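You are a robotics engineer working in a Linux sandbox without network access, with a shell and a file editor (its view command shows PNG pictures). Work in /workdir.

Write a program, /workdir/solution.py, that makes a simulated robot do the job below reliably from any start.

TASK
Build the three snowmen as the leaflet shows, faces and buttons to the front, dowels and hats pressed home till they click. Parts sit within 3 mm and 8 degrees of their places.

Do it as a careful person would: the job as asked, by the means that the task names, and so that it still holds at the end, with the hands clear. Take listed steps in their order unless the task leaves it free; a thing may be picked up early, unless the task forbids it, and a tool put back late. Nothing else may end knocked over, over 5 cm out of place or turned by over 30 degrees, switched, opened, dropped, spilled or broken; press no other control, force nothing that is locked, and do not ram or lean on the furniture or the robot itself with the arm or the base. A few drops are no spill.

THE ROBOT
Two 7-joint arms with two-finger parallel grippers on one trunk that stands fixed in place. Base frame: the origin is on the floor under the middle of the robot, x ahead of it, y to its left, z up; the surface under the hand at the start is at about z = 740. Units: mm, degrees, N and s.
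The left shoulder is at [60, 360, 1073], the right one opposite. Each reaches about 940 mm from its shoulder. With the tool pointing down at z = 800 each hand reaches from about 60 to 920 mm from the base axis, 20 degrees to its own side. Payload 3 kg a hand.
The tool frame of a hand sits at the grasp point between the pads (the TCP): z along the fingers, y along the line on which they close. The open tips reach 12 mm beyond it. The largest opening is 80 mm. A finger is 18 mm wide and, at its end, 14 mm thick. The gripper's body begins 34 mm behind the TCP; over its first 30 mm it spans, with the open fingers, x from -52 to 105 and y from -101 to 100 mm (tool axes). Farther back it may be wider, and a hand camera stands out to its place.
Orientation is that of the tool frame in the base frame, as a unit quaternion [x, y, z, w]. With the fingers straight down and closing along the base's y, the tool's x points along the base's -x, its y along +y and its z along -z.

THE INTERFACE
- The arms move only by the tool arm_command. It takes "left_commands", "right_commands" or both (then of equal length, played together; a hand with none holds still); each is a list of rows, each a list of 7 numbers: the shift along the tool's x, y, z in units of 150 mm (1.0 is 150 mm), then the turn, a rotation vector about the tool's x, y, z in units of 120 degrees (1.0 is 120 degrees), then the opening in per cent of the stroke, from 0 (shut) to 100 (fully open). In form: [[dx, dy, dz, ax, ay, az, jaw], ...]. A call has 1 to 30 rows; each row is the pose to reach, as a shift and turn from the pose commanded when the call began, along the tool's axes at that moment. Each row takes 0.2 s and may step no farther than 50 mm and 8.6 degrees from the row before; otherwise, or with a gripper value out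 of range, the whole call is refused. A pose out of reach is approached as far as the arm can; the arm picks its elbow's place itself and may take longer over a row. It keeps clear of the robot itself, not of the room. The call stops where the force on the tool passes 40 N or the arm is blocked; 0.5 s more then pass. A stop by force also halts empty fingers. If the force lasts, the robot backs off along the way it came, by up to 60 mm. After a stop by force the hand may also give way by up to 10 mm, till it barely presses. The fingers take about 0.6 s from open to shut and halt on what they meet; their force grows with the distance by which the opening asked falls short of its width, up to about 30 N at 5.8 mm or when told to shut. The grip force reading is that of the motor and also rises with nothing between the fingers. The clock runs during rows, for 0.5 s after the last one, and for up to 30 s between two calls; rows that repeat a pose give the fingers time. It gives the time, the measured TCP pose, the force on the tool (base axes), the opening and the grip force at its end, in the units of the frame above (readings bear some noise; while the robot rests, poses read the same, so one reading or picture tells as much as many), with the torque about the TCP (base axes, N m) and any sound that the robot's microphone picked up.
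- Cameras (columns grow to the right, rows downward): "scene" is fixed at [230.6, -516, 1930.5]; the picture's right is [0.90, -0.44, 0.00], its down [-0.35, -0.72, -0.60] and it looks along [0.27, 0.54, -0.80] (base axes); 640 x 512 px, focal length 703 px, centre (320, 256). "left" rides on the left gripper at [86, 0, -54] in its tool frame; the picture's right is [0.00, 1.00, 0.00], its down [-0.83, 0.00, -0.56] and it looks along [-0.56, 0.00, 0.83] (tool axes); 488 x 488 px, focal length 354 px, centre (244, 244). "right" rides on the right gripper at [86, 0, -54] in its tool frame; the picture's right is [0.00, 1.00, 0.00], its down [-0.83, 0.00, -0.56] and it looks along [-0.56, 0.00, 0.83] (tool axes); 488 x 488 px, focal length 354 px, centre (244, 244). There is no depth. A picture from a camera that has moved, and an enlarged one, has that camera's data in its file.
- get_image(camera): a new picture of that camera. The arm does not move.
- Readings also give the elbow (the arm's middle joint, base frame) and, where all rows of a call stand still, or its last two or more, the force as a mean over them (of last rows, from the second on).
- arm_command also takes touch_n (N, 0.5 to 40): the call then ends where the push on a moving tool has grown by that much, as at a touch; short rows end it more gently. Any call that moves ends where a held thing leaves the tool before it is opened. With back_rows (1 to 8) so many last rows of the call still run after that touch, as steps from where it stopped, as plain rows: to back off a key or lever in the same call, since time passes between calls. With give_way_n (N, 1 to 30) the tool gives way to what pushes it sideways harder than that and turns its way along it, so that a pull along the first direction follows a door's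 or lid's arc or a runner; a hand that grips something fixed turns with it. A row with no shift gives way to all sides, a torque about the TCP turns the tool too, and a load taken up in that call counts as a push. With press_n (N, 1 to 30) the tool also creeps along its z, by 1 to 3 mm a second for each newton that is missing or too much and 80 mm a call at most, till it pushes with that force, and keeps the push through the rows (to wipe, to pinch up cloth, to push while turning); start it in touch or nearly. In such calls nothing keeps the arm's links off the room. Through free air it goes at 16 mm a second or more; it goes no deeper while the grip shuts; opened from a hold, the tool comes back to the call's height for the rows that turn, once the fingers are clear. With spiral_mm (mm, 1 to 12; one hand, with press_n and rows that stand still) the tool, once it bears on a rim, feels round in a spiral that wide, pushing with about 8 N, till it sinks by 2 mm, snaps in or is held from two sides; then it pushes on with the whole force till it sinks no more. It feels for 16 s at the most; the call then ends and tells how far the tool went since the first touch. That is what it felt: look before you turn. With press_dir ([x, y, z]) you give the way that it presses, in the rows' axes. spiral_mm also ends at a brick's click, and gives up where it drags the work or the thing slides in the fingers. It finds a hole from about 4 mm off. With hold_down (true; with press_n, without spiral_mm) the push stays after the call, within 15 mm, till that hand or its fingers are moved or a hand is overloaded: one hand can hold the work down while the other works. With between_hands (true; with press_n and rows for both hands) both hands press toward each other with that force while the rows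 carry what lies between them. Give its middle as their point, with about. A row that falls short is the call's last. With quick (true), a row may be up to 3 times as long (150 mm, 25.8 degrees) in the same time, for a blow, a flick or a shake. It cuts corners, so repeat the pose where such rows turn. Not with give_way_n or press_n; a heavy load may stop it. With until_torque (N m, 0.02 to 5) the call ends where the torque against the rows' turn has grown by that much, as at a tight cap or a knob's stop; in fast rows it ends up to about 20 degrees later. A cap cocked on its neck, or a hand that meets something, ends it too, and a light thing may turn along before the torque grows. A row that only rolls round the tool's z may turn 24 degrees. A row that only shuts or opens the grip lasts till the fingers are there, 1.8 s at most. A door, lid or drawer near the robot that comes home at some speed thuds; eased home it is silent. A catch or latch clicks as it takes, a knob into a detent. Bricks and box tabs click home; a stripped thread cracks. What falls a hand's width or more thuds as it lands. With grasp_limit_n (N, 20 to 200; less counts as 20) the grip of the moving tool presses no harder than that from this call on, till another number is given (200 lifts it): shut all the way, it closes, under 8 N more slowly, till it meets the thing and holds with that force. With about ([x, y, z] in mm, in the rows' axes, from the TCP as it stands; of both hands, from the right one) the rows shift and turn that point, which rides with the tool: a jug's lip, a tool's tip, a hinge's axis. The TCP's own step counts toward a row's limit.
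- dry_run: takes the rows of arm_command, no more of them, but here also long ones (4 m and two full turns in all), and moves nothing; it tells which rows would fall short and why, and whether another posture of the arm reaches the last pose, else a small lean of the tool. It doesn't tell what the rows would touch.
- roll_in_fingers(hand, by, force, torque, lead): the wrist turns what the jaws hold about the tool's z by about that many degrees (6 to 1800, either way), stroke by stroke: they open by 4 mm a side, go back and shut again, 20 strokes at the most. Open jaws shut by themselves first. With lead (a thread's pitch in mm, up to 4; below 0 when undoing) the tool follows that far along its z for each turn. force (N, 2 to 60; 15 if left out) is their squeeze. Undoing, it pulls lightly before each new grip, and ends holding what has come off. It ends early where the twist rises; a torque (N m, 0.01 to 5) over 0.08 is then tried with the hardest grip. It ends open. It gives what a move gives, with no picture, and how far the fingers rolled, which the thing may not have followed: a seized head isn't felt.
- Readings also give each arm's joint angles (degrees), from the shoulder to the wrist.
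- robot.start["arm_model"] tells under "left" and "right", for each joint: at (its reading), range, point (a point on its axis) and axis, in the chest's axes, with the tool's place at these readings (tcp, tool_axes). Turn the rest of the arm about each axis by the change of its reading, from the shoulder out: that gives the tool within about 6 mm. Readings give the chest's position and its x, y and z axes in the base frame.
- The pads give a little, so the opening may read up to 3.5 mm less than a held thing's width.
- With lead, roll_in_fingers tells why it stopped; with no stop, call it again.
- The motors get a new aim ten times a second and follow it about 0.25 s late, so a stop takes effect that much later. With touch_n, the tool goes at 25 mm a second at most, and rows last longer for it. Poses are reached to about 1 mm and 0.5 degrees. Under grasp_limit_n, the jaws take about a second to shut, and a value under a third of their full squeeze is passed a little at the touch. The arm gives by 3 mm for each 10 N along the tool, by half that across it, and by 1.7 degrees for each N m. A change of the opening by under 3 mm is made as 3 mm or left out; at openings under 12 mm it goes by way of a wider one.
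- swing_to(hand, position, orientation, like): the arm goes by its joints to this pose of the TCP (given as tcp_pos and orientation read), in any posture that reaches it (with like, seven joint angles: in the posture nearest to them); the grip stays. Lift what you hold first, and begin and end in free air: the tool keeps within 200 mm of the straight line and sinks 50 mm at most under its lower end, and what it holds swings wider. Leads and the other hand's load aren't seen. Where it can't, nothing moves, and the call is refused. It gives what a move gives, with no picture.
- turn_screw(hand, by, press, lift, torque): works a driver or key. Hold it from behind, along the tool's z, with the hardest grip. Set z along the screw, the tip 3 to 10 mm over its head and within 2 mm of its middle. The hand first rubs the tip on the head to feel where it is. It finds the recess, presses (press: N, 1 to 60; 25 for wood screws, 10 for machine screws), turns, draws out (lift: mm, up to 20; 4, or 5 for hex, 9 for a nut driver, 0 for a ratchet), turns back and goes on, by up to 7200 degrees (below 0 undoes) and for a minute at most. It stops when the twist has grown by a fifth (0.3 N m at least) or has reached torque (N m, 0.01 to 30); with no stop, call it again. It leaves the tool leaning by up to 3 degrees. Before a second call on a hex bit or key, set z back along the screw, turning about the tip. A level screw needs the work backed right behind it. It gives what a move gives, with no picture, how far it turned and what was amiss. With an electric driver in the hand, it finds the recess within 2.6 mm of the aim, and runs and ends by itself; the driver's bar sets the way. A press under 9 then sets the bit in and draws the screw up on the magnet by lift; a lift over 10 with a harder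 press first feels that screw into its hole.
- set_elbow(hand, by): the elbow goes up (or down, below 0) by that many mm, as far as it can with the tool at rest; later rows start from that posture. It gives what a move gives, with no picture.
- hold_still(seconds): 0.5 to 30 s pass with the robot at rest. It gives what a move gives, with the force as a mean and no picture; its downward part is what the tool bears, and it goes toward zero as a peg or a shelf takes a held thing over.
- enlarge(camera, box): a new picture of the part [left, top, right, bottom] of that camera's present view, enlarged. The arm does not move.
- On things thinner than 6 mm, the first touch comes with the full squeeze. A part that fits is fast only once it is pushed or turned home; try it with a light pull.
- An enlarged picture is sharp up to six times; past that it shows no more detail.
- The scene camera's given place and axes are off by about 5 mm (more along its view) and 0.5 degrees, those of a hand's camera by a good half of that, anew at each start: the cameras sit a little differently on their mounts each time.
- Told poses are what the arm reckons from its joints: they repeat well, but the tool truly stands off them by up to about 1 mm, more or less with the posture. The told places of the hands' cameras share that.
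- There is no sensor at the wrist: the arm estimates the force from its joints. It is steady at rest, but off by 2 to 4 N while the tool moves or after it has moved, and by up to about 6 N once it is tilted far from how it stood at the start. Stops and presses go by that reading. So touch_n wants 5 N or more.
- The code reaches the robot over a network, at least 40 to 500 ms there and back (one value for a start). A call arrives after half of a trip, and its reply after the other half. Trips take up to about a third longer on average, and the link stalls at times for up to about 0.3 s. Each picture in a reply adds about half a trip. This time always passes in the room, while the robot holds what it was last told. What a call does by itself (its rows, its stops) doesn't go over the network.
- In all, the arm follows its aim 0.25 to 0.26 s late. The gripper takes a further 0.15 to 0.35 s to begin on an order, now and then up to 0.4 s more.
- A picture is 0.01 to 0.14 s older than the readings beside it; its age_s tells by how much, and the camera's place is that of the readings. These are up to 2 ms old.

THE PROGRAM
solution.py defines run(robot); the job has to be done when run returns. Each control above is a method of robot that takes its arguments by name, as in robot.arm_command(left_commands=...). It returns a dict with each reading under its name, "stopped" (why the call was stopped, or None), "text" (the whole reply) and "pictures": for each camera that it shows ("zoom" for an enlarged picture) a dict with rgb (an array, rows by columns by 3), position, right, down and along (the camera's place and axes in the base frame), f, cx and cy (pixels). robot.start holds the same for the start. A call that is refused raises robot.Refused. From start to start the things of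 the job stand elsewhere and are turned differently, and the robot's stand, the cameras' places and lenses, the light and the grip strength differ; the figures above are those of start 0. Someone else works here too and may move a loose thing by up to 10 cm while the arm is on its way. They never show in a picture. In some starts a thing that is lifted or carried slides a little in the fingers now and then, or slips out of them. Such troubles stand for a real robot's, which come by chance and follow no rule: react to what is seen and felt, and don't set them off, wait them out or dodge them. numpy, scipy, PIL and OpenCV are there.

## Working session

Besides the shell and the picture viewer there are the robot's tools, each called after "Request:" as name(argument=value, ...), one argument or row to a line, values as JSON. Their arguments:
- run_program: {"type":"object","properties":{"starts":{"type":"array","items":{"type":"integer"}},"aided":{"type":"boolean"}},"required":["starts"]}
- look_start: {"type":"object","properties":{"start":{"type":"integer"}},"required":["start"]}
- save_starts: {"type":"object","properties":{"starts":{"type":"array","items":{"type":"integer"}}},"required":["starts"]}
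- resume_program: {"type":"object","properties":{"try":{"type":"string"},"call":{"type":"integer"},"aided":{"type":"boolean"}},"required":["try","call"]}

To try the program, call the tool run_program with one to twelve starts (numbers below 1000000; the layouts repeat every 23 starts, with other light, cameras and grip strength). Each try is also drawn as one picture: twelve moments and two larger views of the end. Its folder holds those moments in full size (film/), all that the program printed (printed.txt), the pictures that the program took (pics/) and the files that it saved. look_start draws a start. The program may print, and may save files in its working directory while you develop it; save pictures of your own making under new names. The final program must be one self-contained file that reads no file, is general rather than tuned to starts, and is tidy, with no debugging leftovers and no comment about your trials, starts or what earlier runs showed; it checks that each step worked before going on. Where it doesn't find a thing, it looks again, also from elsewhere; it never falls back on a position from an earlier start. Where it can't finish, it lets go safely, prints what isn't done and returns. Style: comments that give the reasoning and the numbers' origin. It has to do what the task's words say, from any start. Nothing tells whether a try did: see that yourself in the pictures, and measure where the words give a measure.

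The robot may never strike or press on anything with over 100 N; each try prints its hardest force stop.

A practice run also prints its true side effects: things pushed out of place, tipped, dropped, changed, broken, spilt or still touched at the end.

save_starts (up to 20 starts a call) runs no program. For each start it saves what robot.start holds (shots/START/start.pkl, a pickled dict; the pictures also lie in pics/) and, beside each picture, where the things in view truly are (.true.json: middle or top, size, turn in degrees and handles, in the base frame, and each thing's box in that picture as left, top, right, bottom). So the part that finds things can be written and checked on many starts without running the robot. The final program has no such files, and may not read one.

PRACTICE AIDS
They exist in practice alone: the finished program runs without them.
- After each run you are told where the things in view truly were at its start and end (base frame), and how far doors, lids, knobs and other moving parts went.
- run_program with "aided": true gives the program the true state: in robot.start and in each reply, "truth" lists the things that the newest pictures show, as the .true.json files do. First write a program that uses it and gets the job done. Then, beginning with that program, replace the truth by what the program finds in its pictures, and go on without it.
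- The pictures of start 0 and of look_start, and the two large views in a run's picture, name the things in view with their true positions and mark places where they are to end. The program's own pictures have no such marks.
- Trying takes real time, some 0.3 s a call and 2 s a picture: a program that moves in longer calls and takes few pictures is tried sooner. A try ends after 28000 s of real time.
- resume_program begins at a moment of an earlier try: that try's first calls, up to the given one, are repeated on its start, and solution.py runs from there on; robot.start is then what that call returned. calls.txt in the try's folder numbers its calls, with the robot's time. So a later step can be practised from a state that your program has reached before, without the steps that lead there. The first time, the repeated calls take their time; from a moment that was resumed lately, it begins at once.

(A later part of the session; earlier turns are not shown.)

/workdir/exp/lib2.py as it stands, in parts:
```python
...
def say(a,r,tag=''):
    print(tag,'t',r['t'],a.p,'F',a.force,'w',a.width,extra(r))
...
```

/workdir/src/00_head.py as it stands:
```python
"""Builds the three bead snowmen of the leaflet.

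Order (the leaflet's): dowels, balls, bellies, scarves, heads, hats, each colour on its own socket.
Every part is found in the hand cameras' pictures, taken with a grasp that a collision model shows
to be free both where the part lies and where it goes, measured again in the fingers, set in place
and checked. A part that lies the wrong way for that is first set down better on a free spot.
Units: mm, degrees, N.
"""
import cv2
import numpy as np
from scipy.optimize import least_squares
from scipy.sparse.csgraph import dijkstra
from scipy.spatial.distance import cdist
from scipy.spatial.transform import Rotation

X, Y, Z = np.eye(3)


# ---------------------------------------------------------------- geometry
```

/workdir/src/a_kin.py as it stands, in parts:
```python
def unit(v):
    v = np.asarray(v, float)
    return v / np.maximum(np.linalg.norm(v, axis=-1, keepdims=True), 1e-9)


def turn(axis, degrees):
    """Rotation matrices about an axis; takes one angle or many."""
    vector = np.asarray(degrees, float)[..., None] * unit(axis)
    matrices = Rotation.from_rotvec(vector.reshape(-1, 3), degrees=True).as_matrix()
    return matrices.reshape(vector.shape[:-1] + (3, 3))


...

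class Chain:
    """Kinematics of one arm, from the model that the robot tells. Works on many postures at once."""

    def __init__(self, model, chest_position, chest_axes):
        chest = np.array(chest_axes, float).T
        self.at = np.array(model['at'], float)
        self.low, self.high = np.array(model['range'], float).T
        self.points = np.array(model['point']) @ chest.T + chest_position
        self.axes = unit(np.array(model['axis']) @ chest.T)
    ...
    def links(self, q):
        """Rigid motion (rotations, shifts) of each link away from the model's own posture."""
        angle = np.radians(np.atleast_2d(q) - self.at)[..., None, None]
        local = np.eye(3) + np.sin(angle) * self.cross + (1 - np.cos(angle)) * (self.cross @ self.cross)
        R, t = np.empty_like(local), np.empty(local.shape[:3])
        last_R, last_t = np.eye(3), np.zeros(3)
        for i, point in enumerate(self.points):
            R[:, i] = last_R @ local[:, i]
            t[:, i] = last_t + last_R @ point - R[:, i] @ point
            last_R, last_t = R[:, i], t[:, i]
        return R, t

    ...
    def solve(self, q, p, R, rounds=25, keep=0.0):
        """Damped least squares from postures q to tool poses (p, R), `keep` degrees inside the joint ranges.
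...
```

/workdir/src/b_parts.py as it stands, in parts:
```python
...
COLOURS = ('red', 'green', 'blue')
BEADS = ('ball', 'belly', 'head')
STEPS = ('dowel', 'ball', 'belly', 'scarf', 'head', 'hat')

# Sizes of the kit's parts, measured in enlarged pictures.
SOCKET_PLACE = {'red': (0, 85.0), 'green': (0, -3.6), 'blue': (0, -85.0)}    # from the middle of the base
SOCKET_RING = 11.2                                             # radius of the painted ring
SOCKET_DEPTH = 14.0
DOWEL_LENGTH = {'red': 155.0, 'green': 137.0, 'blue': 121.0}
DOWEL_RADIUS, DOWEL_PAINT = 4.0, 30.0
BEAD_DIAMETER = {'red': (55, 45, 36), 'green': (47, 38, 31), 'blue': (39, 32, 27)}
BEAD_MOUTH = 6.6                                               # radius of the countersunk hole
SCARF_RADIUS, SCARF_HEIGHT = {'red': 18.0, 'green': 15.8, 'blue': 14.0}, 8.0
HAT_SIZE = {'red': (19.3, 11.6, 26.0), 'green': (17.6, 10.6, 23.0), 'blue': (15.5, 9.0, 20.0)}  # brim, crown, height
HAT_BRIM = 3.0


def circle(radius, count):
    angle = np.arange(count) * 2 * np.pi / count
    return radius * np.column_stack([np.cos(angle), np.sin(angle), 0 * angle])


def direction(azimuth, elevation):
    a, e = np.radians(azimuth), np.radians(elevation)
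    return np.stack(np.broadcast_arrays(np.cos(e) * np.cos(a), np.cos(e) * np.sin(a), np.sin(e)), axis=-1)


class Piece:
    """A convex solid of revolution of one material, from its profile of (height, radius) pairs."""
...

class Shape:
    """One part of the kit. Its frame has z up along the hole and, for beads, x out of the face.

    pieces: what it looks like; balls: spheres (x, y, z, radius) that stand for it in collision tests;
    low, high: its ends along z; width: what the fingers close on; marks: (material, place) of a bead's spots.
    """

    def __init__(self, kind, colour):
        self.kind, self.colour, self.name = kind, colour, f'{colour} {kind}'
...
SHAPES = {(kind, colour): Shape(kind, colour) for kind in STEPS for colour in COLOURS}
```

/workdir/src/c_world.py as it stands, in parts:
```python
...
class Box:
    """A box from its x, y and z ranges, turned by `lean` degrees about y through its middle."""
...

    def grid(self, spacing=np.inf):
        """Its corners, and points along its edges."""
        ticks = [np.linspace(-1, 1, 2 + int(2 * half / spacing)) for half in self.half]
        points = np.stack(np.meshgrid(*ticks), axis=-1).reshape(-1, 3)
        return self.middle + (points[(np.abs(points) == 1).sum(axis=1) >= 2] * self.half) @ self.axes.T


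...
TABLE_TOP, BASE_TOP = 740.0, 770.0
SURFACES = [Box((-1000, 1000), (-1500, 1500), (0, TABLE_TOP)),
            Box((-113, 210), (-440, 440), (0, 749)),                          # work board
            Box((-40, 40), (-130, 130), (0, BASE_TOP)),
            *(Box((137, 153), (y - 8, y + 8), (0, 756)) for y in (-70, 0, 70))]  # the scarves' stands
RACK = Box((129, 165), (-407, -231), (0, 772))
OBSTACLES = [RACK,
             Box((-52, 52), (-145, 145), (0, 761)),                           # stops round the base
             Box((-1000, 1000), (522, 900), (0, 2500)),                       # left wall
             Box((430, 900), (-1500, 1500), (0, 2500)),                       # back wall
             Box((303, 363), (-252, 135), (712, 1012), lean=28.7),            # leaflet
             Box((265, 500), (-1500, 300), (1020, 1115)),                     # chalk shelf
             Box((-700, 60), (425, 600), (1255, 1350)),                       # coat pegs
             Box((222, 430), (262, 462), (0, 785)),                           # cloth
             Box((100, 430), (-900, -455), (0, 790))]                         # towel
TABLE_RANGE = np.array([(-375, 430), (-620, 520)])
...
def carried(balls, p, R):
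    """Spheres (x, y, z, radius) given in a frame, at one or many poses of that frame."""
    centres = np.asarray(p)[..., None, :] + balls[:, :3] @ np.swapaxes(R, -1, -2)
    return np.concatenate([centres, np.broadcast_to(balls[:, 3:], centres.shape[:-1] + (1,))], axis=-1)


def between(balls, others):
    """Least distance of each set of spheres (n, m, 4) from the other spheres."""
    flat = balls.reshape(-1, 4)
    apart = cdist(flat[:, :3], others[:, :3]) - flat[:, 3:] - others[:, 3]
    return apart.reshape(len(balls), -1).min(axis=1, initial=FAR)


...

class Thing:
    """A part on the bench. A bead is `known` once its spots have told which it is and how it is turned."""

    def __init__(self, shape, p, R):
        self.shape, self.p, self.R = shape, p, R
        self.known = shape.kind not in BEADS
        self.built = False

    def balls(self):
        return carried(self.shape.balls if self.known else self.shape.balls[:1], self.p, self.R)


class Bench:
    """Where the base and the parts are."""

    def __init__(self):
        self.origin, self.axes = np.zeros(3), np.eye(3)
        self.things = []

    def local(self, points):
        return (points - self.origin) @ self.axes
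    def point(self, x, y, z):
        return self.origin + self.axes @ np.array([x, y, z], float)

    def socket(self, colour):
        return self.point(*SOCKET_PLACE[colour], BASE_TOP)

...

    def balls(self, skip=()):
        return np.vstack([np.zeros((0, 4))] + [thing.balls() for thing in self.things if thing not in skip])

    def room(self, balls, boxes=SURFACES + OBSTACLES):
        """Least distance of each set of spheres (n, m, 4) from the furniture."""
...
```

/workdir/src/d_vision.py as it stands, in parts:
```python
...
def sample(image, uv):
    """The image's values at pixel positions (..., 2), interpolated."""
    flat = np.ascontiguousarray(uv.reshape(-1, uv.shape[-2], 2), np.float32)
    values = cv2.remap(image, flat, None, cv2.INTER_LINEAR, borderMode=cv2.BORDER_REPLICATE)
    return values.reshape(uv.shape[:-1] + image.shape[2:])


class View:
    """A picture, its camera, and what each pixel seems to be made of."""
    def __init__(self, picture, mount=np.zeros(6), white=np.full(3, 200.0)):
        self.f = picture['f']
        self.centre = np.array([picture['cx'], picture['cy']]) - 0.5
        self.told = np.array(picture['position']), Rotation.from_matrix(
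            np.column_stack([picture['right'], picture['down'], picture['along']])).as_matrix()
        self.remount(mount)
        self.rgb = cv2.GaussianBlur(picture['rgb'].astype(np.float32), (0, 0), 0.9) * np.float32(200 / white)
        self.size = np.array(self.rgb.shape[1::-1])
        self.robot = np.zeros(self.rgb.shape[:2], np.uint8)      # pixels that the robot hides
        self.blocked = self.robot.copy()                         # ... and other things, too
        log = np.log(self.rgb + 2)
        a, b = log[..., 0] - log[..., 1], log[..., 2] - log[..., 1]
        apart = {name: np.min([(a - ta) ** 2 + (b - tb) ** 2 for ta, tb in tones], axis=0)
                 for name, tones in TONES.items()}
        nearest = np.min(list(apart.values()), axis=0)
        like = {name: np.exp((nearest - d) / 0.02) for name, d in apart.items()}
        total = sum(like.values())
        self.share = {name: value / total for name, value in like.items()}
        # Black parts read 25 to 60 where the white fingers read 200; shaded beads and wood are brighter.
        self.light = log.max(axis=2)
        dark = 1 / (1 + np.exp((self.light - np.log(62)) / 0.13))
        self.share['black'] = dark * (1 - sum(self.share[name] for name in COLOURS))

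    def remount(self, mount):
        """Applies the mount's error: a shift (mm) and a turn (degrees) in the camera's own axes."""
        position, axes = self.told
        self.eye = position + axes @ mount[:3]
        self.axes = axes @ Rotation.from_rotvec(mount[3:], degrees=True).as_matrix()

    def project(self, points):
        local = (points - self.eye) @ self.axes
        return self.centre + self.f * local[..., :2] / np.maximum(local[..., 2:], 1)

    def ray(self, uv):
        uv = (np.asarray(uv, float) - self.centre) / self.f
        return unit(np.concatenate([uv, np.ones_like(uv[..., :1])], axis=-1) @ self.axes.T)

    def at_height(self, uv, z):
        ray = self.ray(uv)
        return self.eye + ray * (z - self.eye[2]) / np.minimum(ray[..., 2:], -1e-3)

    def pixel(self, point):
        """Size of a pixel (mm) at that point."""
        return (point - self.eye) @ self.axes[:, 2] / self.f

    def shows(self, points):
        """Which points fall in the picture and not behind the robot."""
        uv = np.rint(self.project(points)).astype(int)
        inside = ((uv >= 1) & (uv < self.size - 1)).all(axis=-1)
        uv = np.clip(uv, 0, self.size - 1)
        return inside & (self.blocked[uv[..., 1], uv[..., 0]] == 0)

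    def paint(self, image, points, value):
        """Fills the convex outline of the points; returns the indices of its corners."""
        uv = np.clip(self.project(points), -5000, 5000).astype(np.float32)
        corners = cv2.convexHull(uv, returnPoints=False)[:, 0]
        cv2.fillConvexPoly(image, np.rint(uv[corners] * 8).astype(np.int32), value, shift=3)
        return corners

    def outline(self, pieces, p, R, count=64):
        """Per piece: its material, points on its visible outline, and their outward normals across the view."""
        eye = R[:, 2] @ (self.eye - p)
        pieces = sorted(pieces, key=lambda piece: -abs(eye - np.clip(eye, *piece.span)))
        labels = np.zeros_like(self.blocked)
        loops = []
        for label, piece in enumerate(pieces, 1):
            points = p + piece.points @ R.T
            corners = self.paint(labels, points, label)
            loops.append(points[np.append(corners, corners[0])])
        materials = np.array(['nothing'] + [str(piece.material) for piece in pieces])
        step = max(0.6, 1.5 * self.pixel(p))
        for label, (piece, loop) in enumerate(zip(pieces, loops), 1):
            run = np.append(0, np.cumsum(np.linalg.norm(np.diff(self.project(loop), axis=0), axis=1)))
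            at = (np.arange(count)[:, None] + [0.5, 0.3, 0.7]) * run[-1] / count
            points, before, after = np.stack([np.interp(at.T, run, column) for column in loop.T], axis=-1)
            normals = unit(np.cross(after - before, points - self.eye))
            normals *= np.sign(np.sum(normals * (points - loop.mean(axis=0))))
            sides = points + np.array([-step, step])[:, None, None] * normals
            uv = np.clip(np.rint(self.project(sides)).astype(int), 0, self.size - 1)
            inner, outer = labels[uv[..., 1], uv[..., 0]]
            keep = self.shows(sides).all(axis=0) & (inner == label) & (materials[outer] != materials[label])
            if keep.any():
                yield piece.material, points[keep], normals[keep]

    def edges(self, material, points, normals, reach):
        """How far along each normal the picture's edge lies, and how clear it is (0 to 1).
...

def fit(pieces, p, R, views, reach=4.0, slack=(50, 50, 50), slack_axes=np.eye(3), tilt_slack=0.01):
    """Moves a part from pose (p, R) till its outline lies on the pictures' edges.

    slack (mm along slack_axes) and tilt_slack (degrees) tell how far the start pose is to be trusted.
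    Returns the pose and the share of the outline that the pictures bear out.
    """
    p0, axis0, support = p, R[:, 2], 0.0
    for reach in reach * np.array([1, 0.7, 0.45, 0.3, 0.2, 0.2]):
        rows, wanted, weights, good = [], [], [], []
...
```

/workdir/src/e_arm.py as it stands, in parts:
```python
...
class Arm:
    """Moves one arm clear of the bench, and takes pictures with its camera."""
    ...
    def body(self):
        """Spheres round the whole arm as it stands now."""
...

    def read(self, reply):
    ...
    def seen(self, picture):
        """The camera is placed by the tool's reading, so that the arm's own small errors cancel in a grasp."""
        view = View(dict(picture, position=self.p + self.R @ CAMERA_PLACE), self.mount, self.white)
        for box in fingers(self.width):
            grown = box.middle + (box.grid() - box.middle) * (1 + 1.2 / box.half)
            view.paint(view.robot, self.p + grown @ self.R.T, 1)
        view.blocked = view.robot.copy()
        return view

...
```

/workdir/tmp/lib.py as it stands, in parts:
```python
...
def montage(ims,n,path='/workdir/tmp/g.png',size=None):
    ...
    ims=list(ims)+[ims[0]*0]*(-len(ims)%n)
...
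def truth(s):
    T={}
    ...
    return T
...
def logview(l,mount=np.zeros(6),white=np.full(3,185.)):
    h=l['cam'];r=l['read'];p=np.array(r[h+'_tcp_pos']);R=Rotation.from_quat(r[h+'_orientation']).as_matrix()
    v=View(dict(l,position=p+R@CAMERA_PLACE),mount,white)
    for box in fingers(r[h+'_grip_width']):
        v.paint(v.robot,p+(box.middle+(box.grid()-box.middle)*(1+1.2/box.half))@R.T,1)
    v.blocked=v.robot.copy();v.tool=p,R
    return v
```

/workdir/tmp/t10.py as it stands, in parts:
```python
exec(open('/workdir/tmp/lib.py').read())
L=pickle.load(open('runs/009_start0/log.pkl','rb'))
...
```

```bash
cd /workdir
python3 - <<'E'
p='/workdir/src/b_parts.py'; s=open(p).read()
s=s.replace("{'red': (0, 85.0), 'green': (0, -3.6), 'blue': (0, -85.0)}","{'red': (0, 86.5), 'green': (0, -3.5), 'blue': (0, -86.5)}").replace("SOCKET_RING = 11.2","SOCKET_RING = 12.0").replace("SOCKET_DEPTH = 14.0","SOCKET_DEPTH = 15.0").replace("4.0, 30.0","4.0, 32.0")
open(p,'w').write(s)
p='/workdir/src/c_world.py'; s=open(p).read()
s=s.replace("(522, 900), (0, 2500)","(536, 900), (0, 2500)").replace("Box((430, 900), (-1500","Box((445, 900), (-1500")
s=s.replace("""             Box((222, 430), (262, 462), (0, 785)),                           # cloth
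""","""             Box((225, 430), (265, 465), (0, 775)),                           # crumpled cloth
             Box((235, 400), (325, 410), (0, 805)),
             Box((262, 400), (305, 430), (0, 848)),
""")
s=s.replace('''    def grid(self, spacing=np.inf):''','''    def entry(self, origin, rays):
        """How far along each ray from the origin the box begins; inf where the ray passes it."""
        start, rays = (origin - self.middle) @ self.axes, rays @ self.axes + 1e-9
        a, b = (-self.half - start) / rays, (self.half - start) / rays
        near, far = np.minimum(a, b).max(axis=-1), np.maximum(a, b).min(axis=-1)
        return np.where((near < far) & (near > 0), near, np.inf)

    def grid(self, spacing=np.inf):''')
open(p,'w').write(s)

p='/workdir/src/d_vision.py'; s=open(p).read()
s=s.replace("""        self.robot = np.zeros(self.rgb.shape[:2], np.uint8)      # pixels that the robot hides
        self.blocked = self.robot.copy()                         # ... and other things, too
""","""        self.robot = np.zeros(self.rgb.shape[:2], np.uint8)      # pixels that the robot hides
        self.hide(np.zeros((0, 4)))
""")
s=s.replace("""        self.share['black'] = dark * (1 - sum(self.share[name] for name in COLOURS))
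""","""        self.share['black'] = dark * (1 - sum(self.share[name] for name in COLOURS))
        self.share['white'] *= 1 - dark
""")
a=s.index("    def shows(self, points):"); b=s.index("    def paint(self")
s=s[:a]+'''    def discs(self, image, balls, values):
        """Fills the outlines of spheres, the nearer ones last."""
        local = (balls[:, :3] - self.eye) @ self.axes
        distance = np.linalg.norm(local, axis=1)
        for i in np.argsort(-distance):
            if local[i, 2] > max(balls[i, 3], 0.3 * distance[i]):
                radius = self.f * balls[i, 3] * distance[i] / local[i, 2] ** 2
                middle = np.rint(self.project(balls[i, :3])).astype(int).tolist()
                cv2.circle(image, middle, int(radius + 1), float(values[i]), -1)

    def hide(self, balls):
        """From now on, what lies behind these spheres counts as hidden."""
        self.front = np.full(self.robot.shape, np.inf, np.float32)
        self.discs(self.front, balls, np.linalg.norm(balls[:, :3] - self.eye, axis=1) - 0.7 * balls[:, 3])
        self.front[self.robot > 0] = 0

    def shows(self, points):
        """Which points fall in the picture and aren't hidden."""
        uv = np.rint(self.project(points)).astype(int)
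        inside = ((uv >= 1) & (uv < self.size - 1)).all(axis=-1)
        uv = np.clip(uv, 0, self.size - 1)
        return inside & (self.front[uv[..., 1], uv[..., 0]] > np.linalg.norm(points - self.eye, axis=-1))

    def blobs(self, material, within=True):
        """The patches of a material, each as an array of its pixels' positions."""
        count, labels, stats, _ = cv2.connectedComponentsWithStats(
            ((self.share[material] > 0.5) & (self.robot == 0) & within).astype(np.uint8))
        return [np.argwhere(labels[top:top + rows, left:left + columns] == label)[:, ::-1] + (left, top)
                for label, (left, top, columns, rows, area) in enumerate(stats) if label and area >= 6]

'''+s[b:]
a=s.index("    def outline(self"); b=s.index("        materials = np.array")
s=s[:a]+'''    def draw(self, pieces, p, R):
        """The pieces from far to near, a picture of their numbers (from 1), and their outlines in space."""
        eye = R[:, 2] @ (self.eye - p)
        pieces = sorted(pieces, key=lambda piece: -abs(eye - np.clip(eye, *piece.span)))
        labels, loops = np.zeros_like(self.robot), []
        for label, piece in enumerate(pieces, 1):
            points = p + piece.points @ R.T
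            corners = self.paint(labels, points, label)
            loops.append(points[np.append(corners, corners[0])])
        return pieces, labels, loops

    def match(self, pieces, p, R):
        """How much of the part is in sight, and how much of that has the part's colours (0 to 1 each)."""
        pieces, labels, _ = self.draw(pieces, p, R)
        shown, shares = [], []
        for label, piece in enumerate(pieces, 1):
            if piece.material:
                points = p + piece.points @ R.T
                shown.append(self.shows(points).mean())
                share = self.share[piece.material][
                    (labels == label) & (self.front > np.linalg.norm(points.mean(axis=0) - self.eye))]
                # The root of the area gives a small piece, such as a hat's band, its say.
                shares.append((share.sum() / max(len(share), 1), np.sqrt(len(share)) + 1e-6))
        return np.mean(shown), np.average([share for share, _ in shares], weights=[size for _, size in shares])

    def outline(self, pieces, p, R, count=64):
        """Per piece: its material, points on its visible outline, and their outward normals across the view."""
        pieces, labels, loops = self.draw(pieces, p, R)
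'''+s[b:]
a=s.index("def fit(")
s=s[:a]+'''Fit = namedtuple('Fit', 'p R support swell')


def fit(pieces, p, R, views, reach=4.0, slack=(50, 50, 50), slack_axes=np.eye(3), tilt_slack=0.01,
        pivot=0.0, swell_slack=0.2):
    """Moves a part from pose (p, R) till its outline lies on the pictures' edges.

    The slacks tell how far the start is to be trusted: the place of the point `pivot` mm up its axis
    (mm along slack_axes), its tilt (degrees) and its size (mm). Returns the pose, the share of the
    outline that the pictures bear out, and by how much the outline is wider than the part's.
    """
    anchor, axis0, swell, support = p + pivot * R[:, 2], R[:, 2], 0.0, 0.0
    for reach in reach * np.array([1, 0.7, 0.45, 0.3, 0.2]):
        rows, wanted, weights, good = [], [], [], []
        for view in views:
            tolerance = max(0.4, view.pixel(p))
            for material, points, normals in view.outline(pieces, p, R):
                offsets, clear = view.edges(material, points + swell * normals, normals, max(reach, 1.0))
                rows.append(np.column_stack([normals, np.radians(np.cross(points - p, normals)), 1 + 0 * clear]))
                wanted.append(offsets)
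                weights.append(clear ** 2 * (0.4 / tolerance) ** 2)
                good.append(clear * (np.abs(offsets) < 1.5 * tolerance))
        if sum(map(len, rows)) < 12:
            return Fit(p, R, 0.0, 0.0)
        rows, wanted, weights = np.vstack(rows), np.concatenate(wanted), np.concatenate(weights)
        support = np.concatenate(good).mean()
        # The trust in the start, as further equations in the shift, the turn and the swell.
        prior = np.zeros((8, 7))
        prior[:3, :6] = slack_axes.T @ np.hstack([np.eye(3), np.radians(np.cross(np.eye(3), pivot * R[:, 2]).T)])
        prior[3:7, 3:], prior[7, 3:6] = np.eye(4), R[:, 2]
        pull = np.r_[(anchor - p - pivot * R[:, 2]) @ slack_axes, np.degrees(np.cross(R[:, 2], axis0)), -swell, 0]
        trust = 1 / np.r_[slack, [tilt_slack] * 3, swell_slack, 0.1]
        prior, pull, change = prior * trust[:, None], pull * trust, np.zeros(7)
        for scale in np.maximum(np.array([1, 0.5, 0.25, 0.25]) * reach, 0.7):
            # Errors along an outline are alike, so a point counts as one of 0.7 mm, not of 0.1 mm.
            w = weights / (1 + ((wanted - rows @ change) / scale) ** 2) ** 2 / 0.7 ** 2
            change = np.linalg.solve(rows.T @ (w[:, None] * rows) + prior.T @ prior,
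                                     rows.T @ (w * wanted) + prior.T @ pull)
        p, swell = p + change[:3], swell + change[6]
        R = Rotation.from_rotvec(change[3:6], degrees=True).as_matrix() @ R
    return Fit(p, R, support, swell)
'''
open(p,'w').write(s)
p='/workdir/src/e_arm.py'; s=open(p).read()
s=s.replace("        view.blocked = view.robot.copy()\n","        others = self.other.body()\n        view.discs(view.robot, others, np.ones(len(others)))\n        view.hide(self.bench.balls())\n")
open(p,'w').write(s)
p='/workdir/src/00_head.py'; s=open(p).read()
s=s.replace("import cv2\n","from collections import namedtuple\nfrom itertools import product\n\nimport cv2\n");open(p,'w').write(s)
p='/workdir/tmp/lib.py'; s=open(p).read()
s=s.replace("v.blocked=v.robot.copy()","v.hide(np.zeros((0,4)))");open(p,'w').write(s)
E
cat > tmp/t11.py <<'E'
exec(open('/workdir/tmp/lib.py').read())
# geometry of beads: rim height/radius, mark places (direction based, so calibration hardly matters)
for run in (22,1):
  L=pickle.load(open(f'runs/006_start{run}/log.pkl','rb'));T=truth(run)
  rgb=start(run)['pictures']['left']['rgb'];W=np.median(np.hstack([rgb[405:425, 2:12], rgb[405:425, 476:486]]).reshape(-1, 3), axis=0)
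  for l in L[4:]:
    t=T[l['tag']];w=l['tag'].split();s=SHAPES[w[2],w[0]];v=View(l,white=W)
    if t['tilt'] not in(0,180) or l['f']<400: continue
    R=np.eye(3) if t['tilt']==0 else turn(X,180)
    f=fit(s.pieces,np.array(t['centre']),R,[v],reach=7,swell_slack=.01)
    H=s.high if t['tilt']==0 else -s.low
    g=fit([Piece(None,[(0,BEAD_MOUTH),(.01,BEAD_MOUTH)])],f.p+H*Z,np.eye(3),[v],reach=2,slack=(.01,.01,5),swell_slack=2)
    out=[]
    for m in (w[0],'black','orange'):
      for b in v.blobs(m):
        d=v.ray(b.mean(0));k=(f.p-v.eye)@d;h=np.linalg.norm(v.eye+k*d-f.p)
        if h<s.radius*.93:
            n=unit(v.eye+(k-np.sqrt((s.radius+.5)**2-h*h))*d-f.p);fac=-n@d
            out.append((m[:2],round(np.degrees(np.arctan2(n[1],n[0]))-t['yaw']+90+540)%360-180,round(np.degrees(np.arcsin(n[2]))),round(float(np.sqrt(len(b)/fac/np.pi)*v.pixel(f.p+n*s.radius)),1)))
    print(l['tag'],t['tilt'],round(f.support,2),'H/r',round((g.p[2]-f.p[2])/s.radius,3),'model',round(H/s.radius,3),'mouth',round(BEAD_MOUTH+g.swell,2),round(g.support,2),out)
E
python3 tmp/t11.py
```

```text
red buttoned ball 0 0.87 H/r 0.876 model 0.92 mouth 6.2 0.7 [('bl', 147, 75, 2.4)]
red cheeked head 0 0.95 H/r 0.981 model 0.92 mouth 7.31 0.68 [('re', -46, -2, 3.0), ('bl', -22, 20, 1.7), ('bl', 21, 21, 1.8), ('bl', -28, 70, 1.9)]
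green buttoned ball 0 0.86 H/r 0.876 model 0.92 mouth 6.19 0.8 [('gr', 0, 9, 4.8), ('bl', 4, 74, 2.0)]
green buttoned belly 180 0.86 H/r 0.877 model 0.87 mouth 6.15 0.8 [('gr', -179, -5, 2.8), ('gr', -180, 21, 2.8), ('bl', -159, 73, 2.3)]
green cheeked head 0 0.77 H/r 0.955 model 0.905 mouth 6.91 0.73 [('bl', 21, 20, 1.4), ('bl', -22, 20, 1.5), ('bl', 1, 70, 2.0)]
blue buttoned ball 0 0.85 H/r 0.878 model 0.92 mouth 6.16 0.9 [('bl', 0, 10, 3.8), ('bl', -1, 2, 1.0), ('bl', 1, 73, 2.4)]
blue buttoned belly 0 0.9 H/r 0.968 model 0.911 mouth 7.03 0.68 [('bl', 144, 70, 2.0)]
blue cheeked head 0 0.97 H/r 0.941 model 0.872 mouth 6.56 0.79 [('bl', -151, 69, 2.2)]
red buttoned ball 0 0.98 H/r 0.882 model 0.92 mouth 6.25 0.69 [('bl', 109, 75, 1.9)]
red buttoned belly 0 0.95 H/r 0.885 model 0.92 mouth 6.17 0.88 [('re', 0, 10, 3.5), ('re', 0, 36, 3.4)]
red cheeked head 0 0.92 H/r 0.992 model 0.92 mouth 7.38 0.66 [('bl', -173, 71, 1.5)]
green buttoned ball 180 0.92 H/r 0.884 model 0.87 mouth 6.21 0.75 [('gr', 179, -5, 4.7)]
green buttoned belly 0 0.89 H/r 0.955 model 0.92 mouth 7.21 0.72 [('gr', 0, -16, 2.8), ('gr', 1, 9, 2.8), ('gr', 1, 36, 2.7)]
blue buttoned ball 0 0.91 H/r 0.882 model 0.92 mouth 6.11 0.74 [('bl', 0, 10, 4.0), ('bl', -9, 71, 1.5)]
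blue buttoned belly 0 0.91 H/r 0.973 model 0.911 mouth 7.0 0.72 [('bl', 164, 69, 1.7)]
```

```bash
cd /workdir && cat > tmp/t12.py <<'E'
exec(open('/workdir/tmp/lib.py').read())
ims=[]
for run,idx in ((22,(6,9,11,12)),(1,(5,7,8,11))):
  L=pickle.load(open(f'runs/006_start{run}/log.pkl','rb'));T=truth(run)
  for i in idx:
    l=L[i];t=T[l['tag']];w=l['tag'].split();s=SHAPES[w[2],w[0]];v=View(l)
    f=fit(s.pieces,np.array(t['centre']),np.eye(3),[v],reach=7,swell_slack=.01)
    pc=[Piece(None,[(0,6.2),(.01,6.2)])];P=f.p+.885*s.radius*Z
    u=v.project(P).astype(int);k=80
    im=np.pad(l['rgb'],((k,k),(k,k),(0,0)))[u[1]:u[1]+2*k,u[0]:u[0]+2*k];im=cv2.resize(im,None,fx=2.5,fy=2.5,interpolation=cv2.INTER_CUBIC)
    for q in (v.project(P+circle(6.2,16))-u+k+.5)*2.5: cv2.circle(im,tuple(q.astype(int)),2,(255,0,0),-1)
    ims.append(im)
montage(ims,4)
E
python3 tmp/t12.py
```

```text
(no output)
```

View /workdir/tmp/g.png

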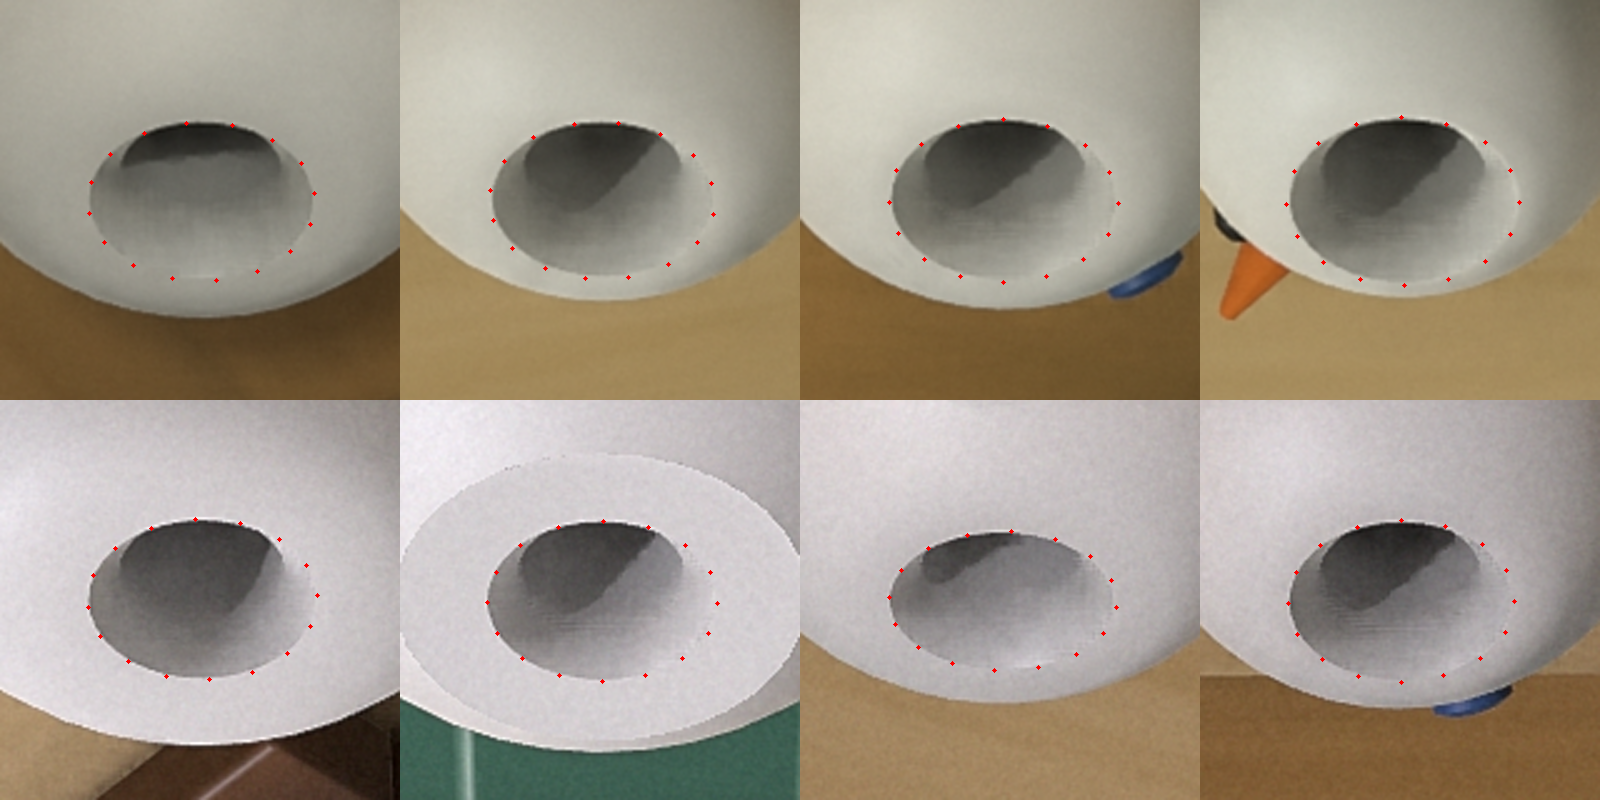

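```bash
cd /workdir && mv src/e_arm.py src/f_arm.py && python3 - <<'E'
p='/workdir/src/b_parts.py'; s=open(p).read()
a=s.index("# Sizes of the kit's parts"); b=s.index("def circle")
s=s[:a]+'''# Sizes of the kit's parts, measured in enlarged pictures.
SOCKET_ALONG = {'red': 86.5, 'green': -3.5, 'blue': -86.5}     # from the middle of the base, to its left
SOCKET_RING, SOCKET_DEPTH = 12.0, 15.0                         # radius of the painted ring; depth of the hole
DOWEL_LENGTH = {'red': 155.0, 'green': 137.0, 'blue': 120.0}
DOWEL_RADIUS, DOWEL_PAINT = 4.0, 32.0
BEAD_DIAMETER = {'red': (55, 45, 36), 'green': (47, 38, 31), 'blue': (39, 32, 27)}
BEAD_FLAT, BEAD_MOUTH = 0.89, 6.15                             # height over diameter; radius of the countersink
SCARF_RADIUS, SCARF_HEIGHT = {'red': 18.0, 'green': 15.8, 'blue': 14.0}, 8.0
HAT_SIZE = {'red': (19.3, 12.0, 26.0), 'green': (17.6, 10.9, 23.5), 'blue': (15.9, 9.7, 21.0)}  # brim, crown, height
HAT_BRIM = 3.0


'''+s[b:]
a=s.index("class Shape:")
s=s[:a]+'''def disc(material, radius):
    return [Piece(material, [(0, radius), (0.01, radius)])]


class Shape:
    """One part of the kit. Its frame has z up along the hole and, for beads, x out of the face.

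    pieces: what it looks like; balls: spheres (x, y, z, radius) that stand for it in collision tests;
    low, high: its ends along z; grips: (height, width) where the fingers can close on it;
    rests: the tilts at which it lies still on a table; marks: (material, place) of a bead's spots.
    """

    def __init__(self, kind, colour):
        self.kind, self.colour, self.name = kind, colour, f'{colour} {kind}'
        self.is_bead = kind in BEADS
        {'dowel': self.dowel, 'scarf': self.scarf, 'hat': self.hat}.get(kind, self.bead)()
        self.points = np.vstack([piece.points for piece in self.pieces])
        self.low, self.high = self.points[:, 2].min(), self.points[:, 2].max()
        self.balls = np.array(self.balls, float)
        self.reach = np.linalg.norm(self.points, axis=1).max()

    def stand(self, R):
        """Height of the origin over the surface that the part lies on, when turned so."""
        return -(R[..., 2, :] @ self.points.T).min(axis=-1)

    def dowel(self):
        """The origin is the middle of the painted tip."""
        r, top = DOWEL_RADIUS, DOWEL_PAINT / 2
        foot = top - DOWEL_LENGTH[self.colour]
        self.pieces = [Piece(None, [(foot, r - 1.2), (foot + 1.5, r), (-top, r)]),
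                       Piece(self.colour, [(-top, r), (top - 2.5, r), (top, r - 1.8)])]
        self.balls = [(0, 0, h, r + 0.3) for h in np.linspace(foot + r + 0.3, top - r, 26)]
        self.grips, self.rests = [(0, 2 * r), (-20, 2 * r)], [90]

    def scarf(self):
        r, h = SCARF_RADIUS[self.colour], SCARF_HEIGHT / 2
        self.pieces = [Piece(self.colour, [(-h, r - 1.8), (1.8 - h, r), (h - 1.8, r), (h, r - 1.8)])]
        self.balls = [(*point, h) for point in circle(r - h, 12)]
        self.grips, self.rests = [(0, 2 * r)], [0]

    def hat(self):
        """The origin is the middle of the crown's black upper part."""
        brim, crown, height = HAT_SIZE[self.colour]
        band = HAT_BRIM + 0.35 * (height - HAT_BRIM)
        low = -(band + height) / 2
        self.pieces = [Piece('black', [(low, brim), (low + HAT_BRIM, brim)]),
                       Piece(self.colour, [(low + HAT_BRIM, crown), (low + band, crown)]),
                       Piece('black', [(low + band, crown - 0.3), (low + height - 0.8, crown + 0.2),
                                       (low + height, crown - 0.6)])]
        self.balls = [(0, 0, low + height / 2, min(crown, height / 2))]
        self.balls += [(*point + (low + 1.5) * Z, 1.5) for point in circle(brim - 1.5, 28)]
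        self.balls += [(*point + (low + height - 4) * Z, 4) for point in circle(crown - 3.7, 8)]
        self.grips = [(0, 2 * crown), (low + HAT_BRIM / 2, 2 * brim)]
        self.rests = [0, 90 + np.degrees(np.arctan2(brim - crown, height - HAT_BRIM)), 180]

    def bead(self):
        """A sphere about the origin, cut flat at both ends. Its side is faceted, so it also rests aslant."""
        r = self.radius = BEAD_DIAMETER[self.colour][BEADS.index(self.kind)] / 2
        angles = np.linspace(-1, 1, 17) * np.arcsin(BEAD_FLAT)
        self.pieces = [Piece('white', list(zip(r * np.sin(angles), r * np.cos(angles))))]
        self.balls = [(0, 0, 0, r)]
        self.grips, self.rests = [(0, 2 * r)], [0, 42, 67, 90, 113, 138, 180]
        spots = {'ball': [(0, 7)], 'belly': [(0, 33.5), (0, 7), (0, -18.5)], 'head': [(-46, -5), (46, -5)]}[self.kind]
        self.marks = [(self.colour, (r + 1.1) * direction(*spot)) for spot in spots]
        if self.kind == 'head':
            self.marks += [('black', (r + 0.8) * direction(side, 18)) for side in (-21.5, 21.5)]
            self.marks += [('orange', (r + 3.5) * direction(0, -2))]
            self.balls += [(r + 2, 0, 0, 3), (r + 6, 0, 0, 2), (r + 10, 0, 0, 1.5)]


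SHAPES = {(kind, colour): Shape(kind, colour) for kind in STEPS for colour in COLOURS}
BEAD_SHAPES = [shape for shape in SHAPES.values() if shape.is_bead]
'''
open(p,'w').write(s)

p='/workdir/src/a_kin.py'; s=open(p).read()
s=s.replace('''class Chain:''','''def align(a, b):
    """The least rotations that take directions a to directions b."""
    axis = np.cross(a, b)
    return turn(axis + 1e-7 * np.cross(a, (0.6, 0.8, 0.01)), angle(a, b))


def angle(a, b):
    return np.degrees(np.arccos(np.clip(np.sum(unit(a) * unit(b), axis=-1), -1, 1)))


def grid(*values):
    """All combinations of the values, as one flat array for each."""
    return [array.ravel() for array in np.meshgrid(*values, indexing='ij')]


class Chain:''').replace('''        angle = np.radians(np.atleast_2d(q) - self.at)[..., None, None]
        local = np.eye(3) + np.sin(angle) * self.cross + (1 - np.cos(angle)) * (self.cross @ self.cross)''','''        change = np.radians(np.atleast_2d(q) - self.at)[..., None, None]
        local = np.eye(3) + np.sin(change) * self.cross + (1 - np.cos(change)) * (self.cross @ self.cross)''')
open(p,'w').write(s)
p='/workdir/src/b_parts.py'; s=open(p).read()
s=s.replace('''    angle = np.arange(count) * 2 * np.pi / count
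    return radius * np.column_stack([np.cos(angle), np.sin(angle), 0 * angle])''','''    return radius * direction(np.arange(count) * 360 / count, 0)''');open(p,'w').write(s)

p='/workdir/src/c_world.py'; s=open(p).read()
a=s.index("class Thing:"); b=s.index("class Bench:")
s=s[:a]+'''class Thing:
    """A part on the bench. Till a bead's spots are seen, its shape is a guess by size and its turn is open."""

    def __init__(self, shape, p, R):
        self.shape, self.p, self.R = shape, p, R
        self.named = self.oriented = not shape.is_bead
        self.built = False
        self.pixel = np.inf         # pixel size (mm) of the finest picture that has placed it
        self.hint = None            # the way its face seemed to look in a distant picture

    def balls(self):
        return carried(self.shape.balls if self.oriented else self.shape.balls[:1], self.p, self.R)


'''+s[b:]
s=s.replace("return self.point(*SOCKET_PLACE[colour], BASE_TOP)","return self.point(0, SOCKET_ALONG[colour], BASE_TOP)")
s=s.replace('''    def balls(self, skip=()):''','''    def on_table(self, points):
        xy = self.local(points)[..., :2]
        return ((xy > TABLE_RANGE[:, 0]) & (xy < TABLE_RANGE[:, 1])).all(axis=-1)

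    def seat(self, shape):
        """The pose that the leaflet gives a part; a bead's face looks to the base's front."""
        below = [SHAPES[kind, shape.colour] for kind in STEPS[1:STEPS.index(shape.kind)]]
        foot = -SOCKET_DEPTH if shape.kind == 'dowel' else sum(part.high - part.low for part in below)
        return self.socket(shape.colour) + (foot - shape.low) * Z, self.axes @ turn(Z, 180)

    def balls(self, skip=()):''')
open(p,'w').write(s)
E
cat > src/e_find.py <<'E'


# ---------------------------------------------------------------- finding the base and the parts

def find_base(view):
    """Origin and axes of the base, from three painted rings in a row at the right distances; or None."""
    spots = []
    for colour in COLOURS:
        places = [(view.at_height(blob.mean(axis=0), BASE_TOP), len(blob)) for blob in view.blobs(colour)]
        spots.append([place for place, area in places if 100 < area * view.pixel(place) ** 2 < 700])
    found, least = None, 7.0
    for red, green, blue in product(*spots):
        origin, along = (red + blue) / 2 * (1, 1, 0), unit(red - blue)
        expected = origin + BASE_TOP * Z + np.outer(list(SOCKET_ALONG.values()), along)
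        error = np.linalg.norm(expected - (red, green, blue), axis=1).max()
        if error < least:
            found, least = (origin, np.column_stack([np.cross(along, Z), along, Z])), error
    return found


def find_socket(view, colour, near, reach=4.0):
    return fit(disc(colour, SOCKET_RING), near, np.eye(3), [view], reach, slack=(20, 20, 0.01), swell_slack=0.5)


def calibrate(views, bench):
    """A camera's mount error, and the base's pose with it, from the rings in pictures from several sides."""
    seen = []
    for view in views:
        origin, axes = find_base(view) or (bench.origin, bench.axes)
        for colour, along in SOCKET_ALONG.items():
            ring = find_socket(view, colour, origin + along * axes[:, 1] + BASE_TOP * Z)
            if ring.support > 0.7 and view.shows(ring.p + circle(SOCKET_RING, 8)).all():
                seen.append((view, along, view.project(ring.p)))
    if len(seen) < 9:
        return None

    def misses(x):
        """In units of what is to be expected: 0.3 mm for a ring, and the mount's and the table's given errors."""
        out = [x[:3] / (3, 3, 6), x[3:6] / 0.35, [(x[8] - BASE_TOP) / 0.7]]
        for view, along, uv in seen:
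            view.remount(x[:6])
            ring = x[6:9] + along * direction(90 + x[9], 0)
            out.append((view.project(ring) - uv) * view.pixel(ring) / 0.3)
        return np.concatenate(out)

    heading = np.degrees(np.arctan2(bench.axes[1, 0], bench.axes[0, 0]))
    x = least_squares(misses, np.r_[np.zeros(6), bench.point(0, 0, BASE_TOP), heading], loss='soft_l1', f_scale=2).x
    return x[:6], x[6:9] * (1, 1, 0), turn(Z, x[9])


def open_table(view, bench):
    """Pixels that show the table, and no furniture, robot or known part."""
    columns, rows = np.meshgrid(*(np.arange(1.5, size, 4) for size in view.size))
    uv = np.stack([columns, rows], axis=-1)
    rays, ground = view.ray(uv), view.at_height(uv, TABLE_TOP + 10)
    free = bench.on_table(ground) & (rays[..., 2] < -0.3)
    for box in OBSTACLES:
        if box.middle[2] + box.half[2] > RACK_TOP:
            free &= box.entry(bench.local(view.eye), rays @ bench.axes) > np.linalg.norm(ground - view.eye, axis=-1)
    free = cv2.resize(free.astype(np.uint8), view.size.tolist(), interpolation=cv2.INTER_NEAREST)
    balls = bench.balls() + (0, 0, 0, 2.5)
    view.discs(free, balls, np.zeros(len(balls)))
    return (free > 0) & (view.robot == 0)


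def resting(bench, view, uv, stand):
    """Where an origin seen at that pixel is, if it stands so high over a surface; one place for each surface."""
    places = []
    for top in sorted({box.middle[2] + box.half[2] for box in SURFACES}):
        place = view.at_height(uv, top + stand)
        if bench.on_table(place) and (bench.ground(place + circle(7, 6)) == top).any():
            places.append(place)
    return places


def size_up(bench, views, p, radius, reach):
    """The bead whose size suits a round outline near p, with its place on the surface under it."""
    uv, found = views[0].project(p), []
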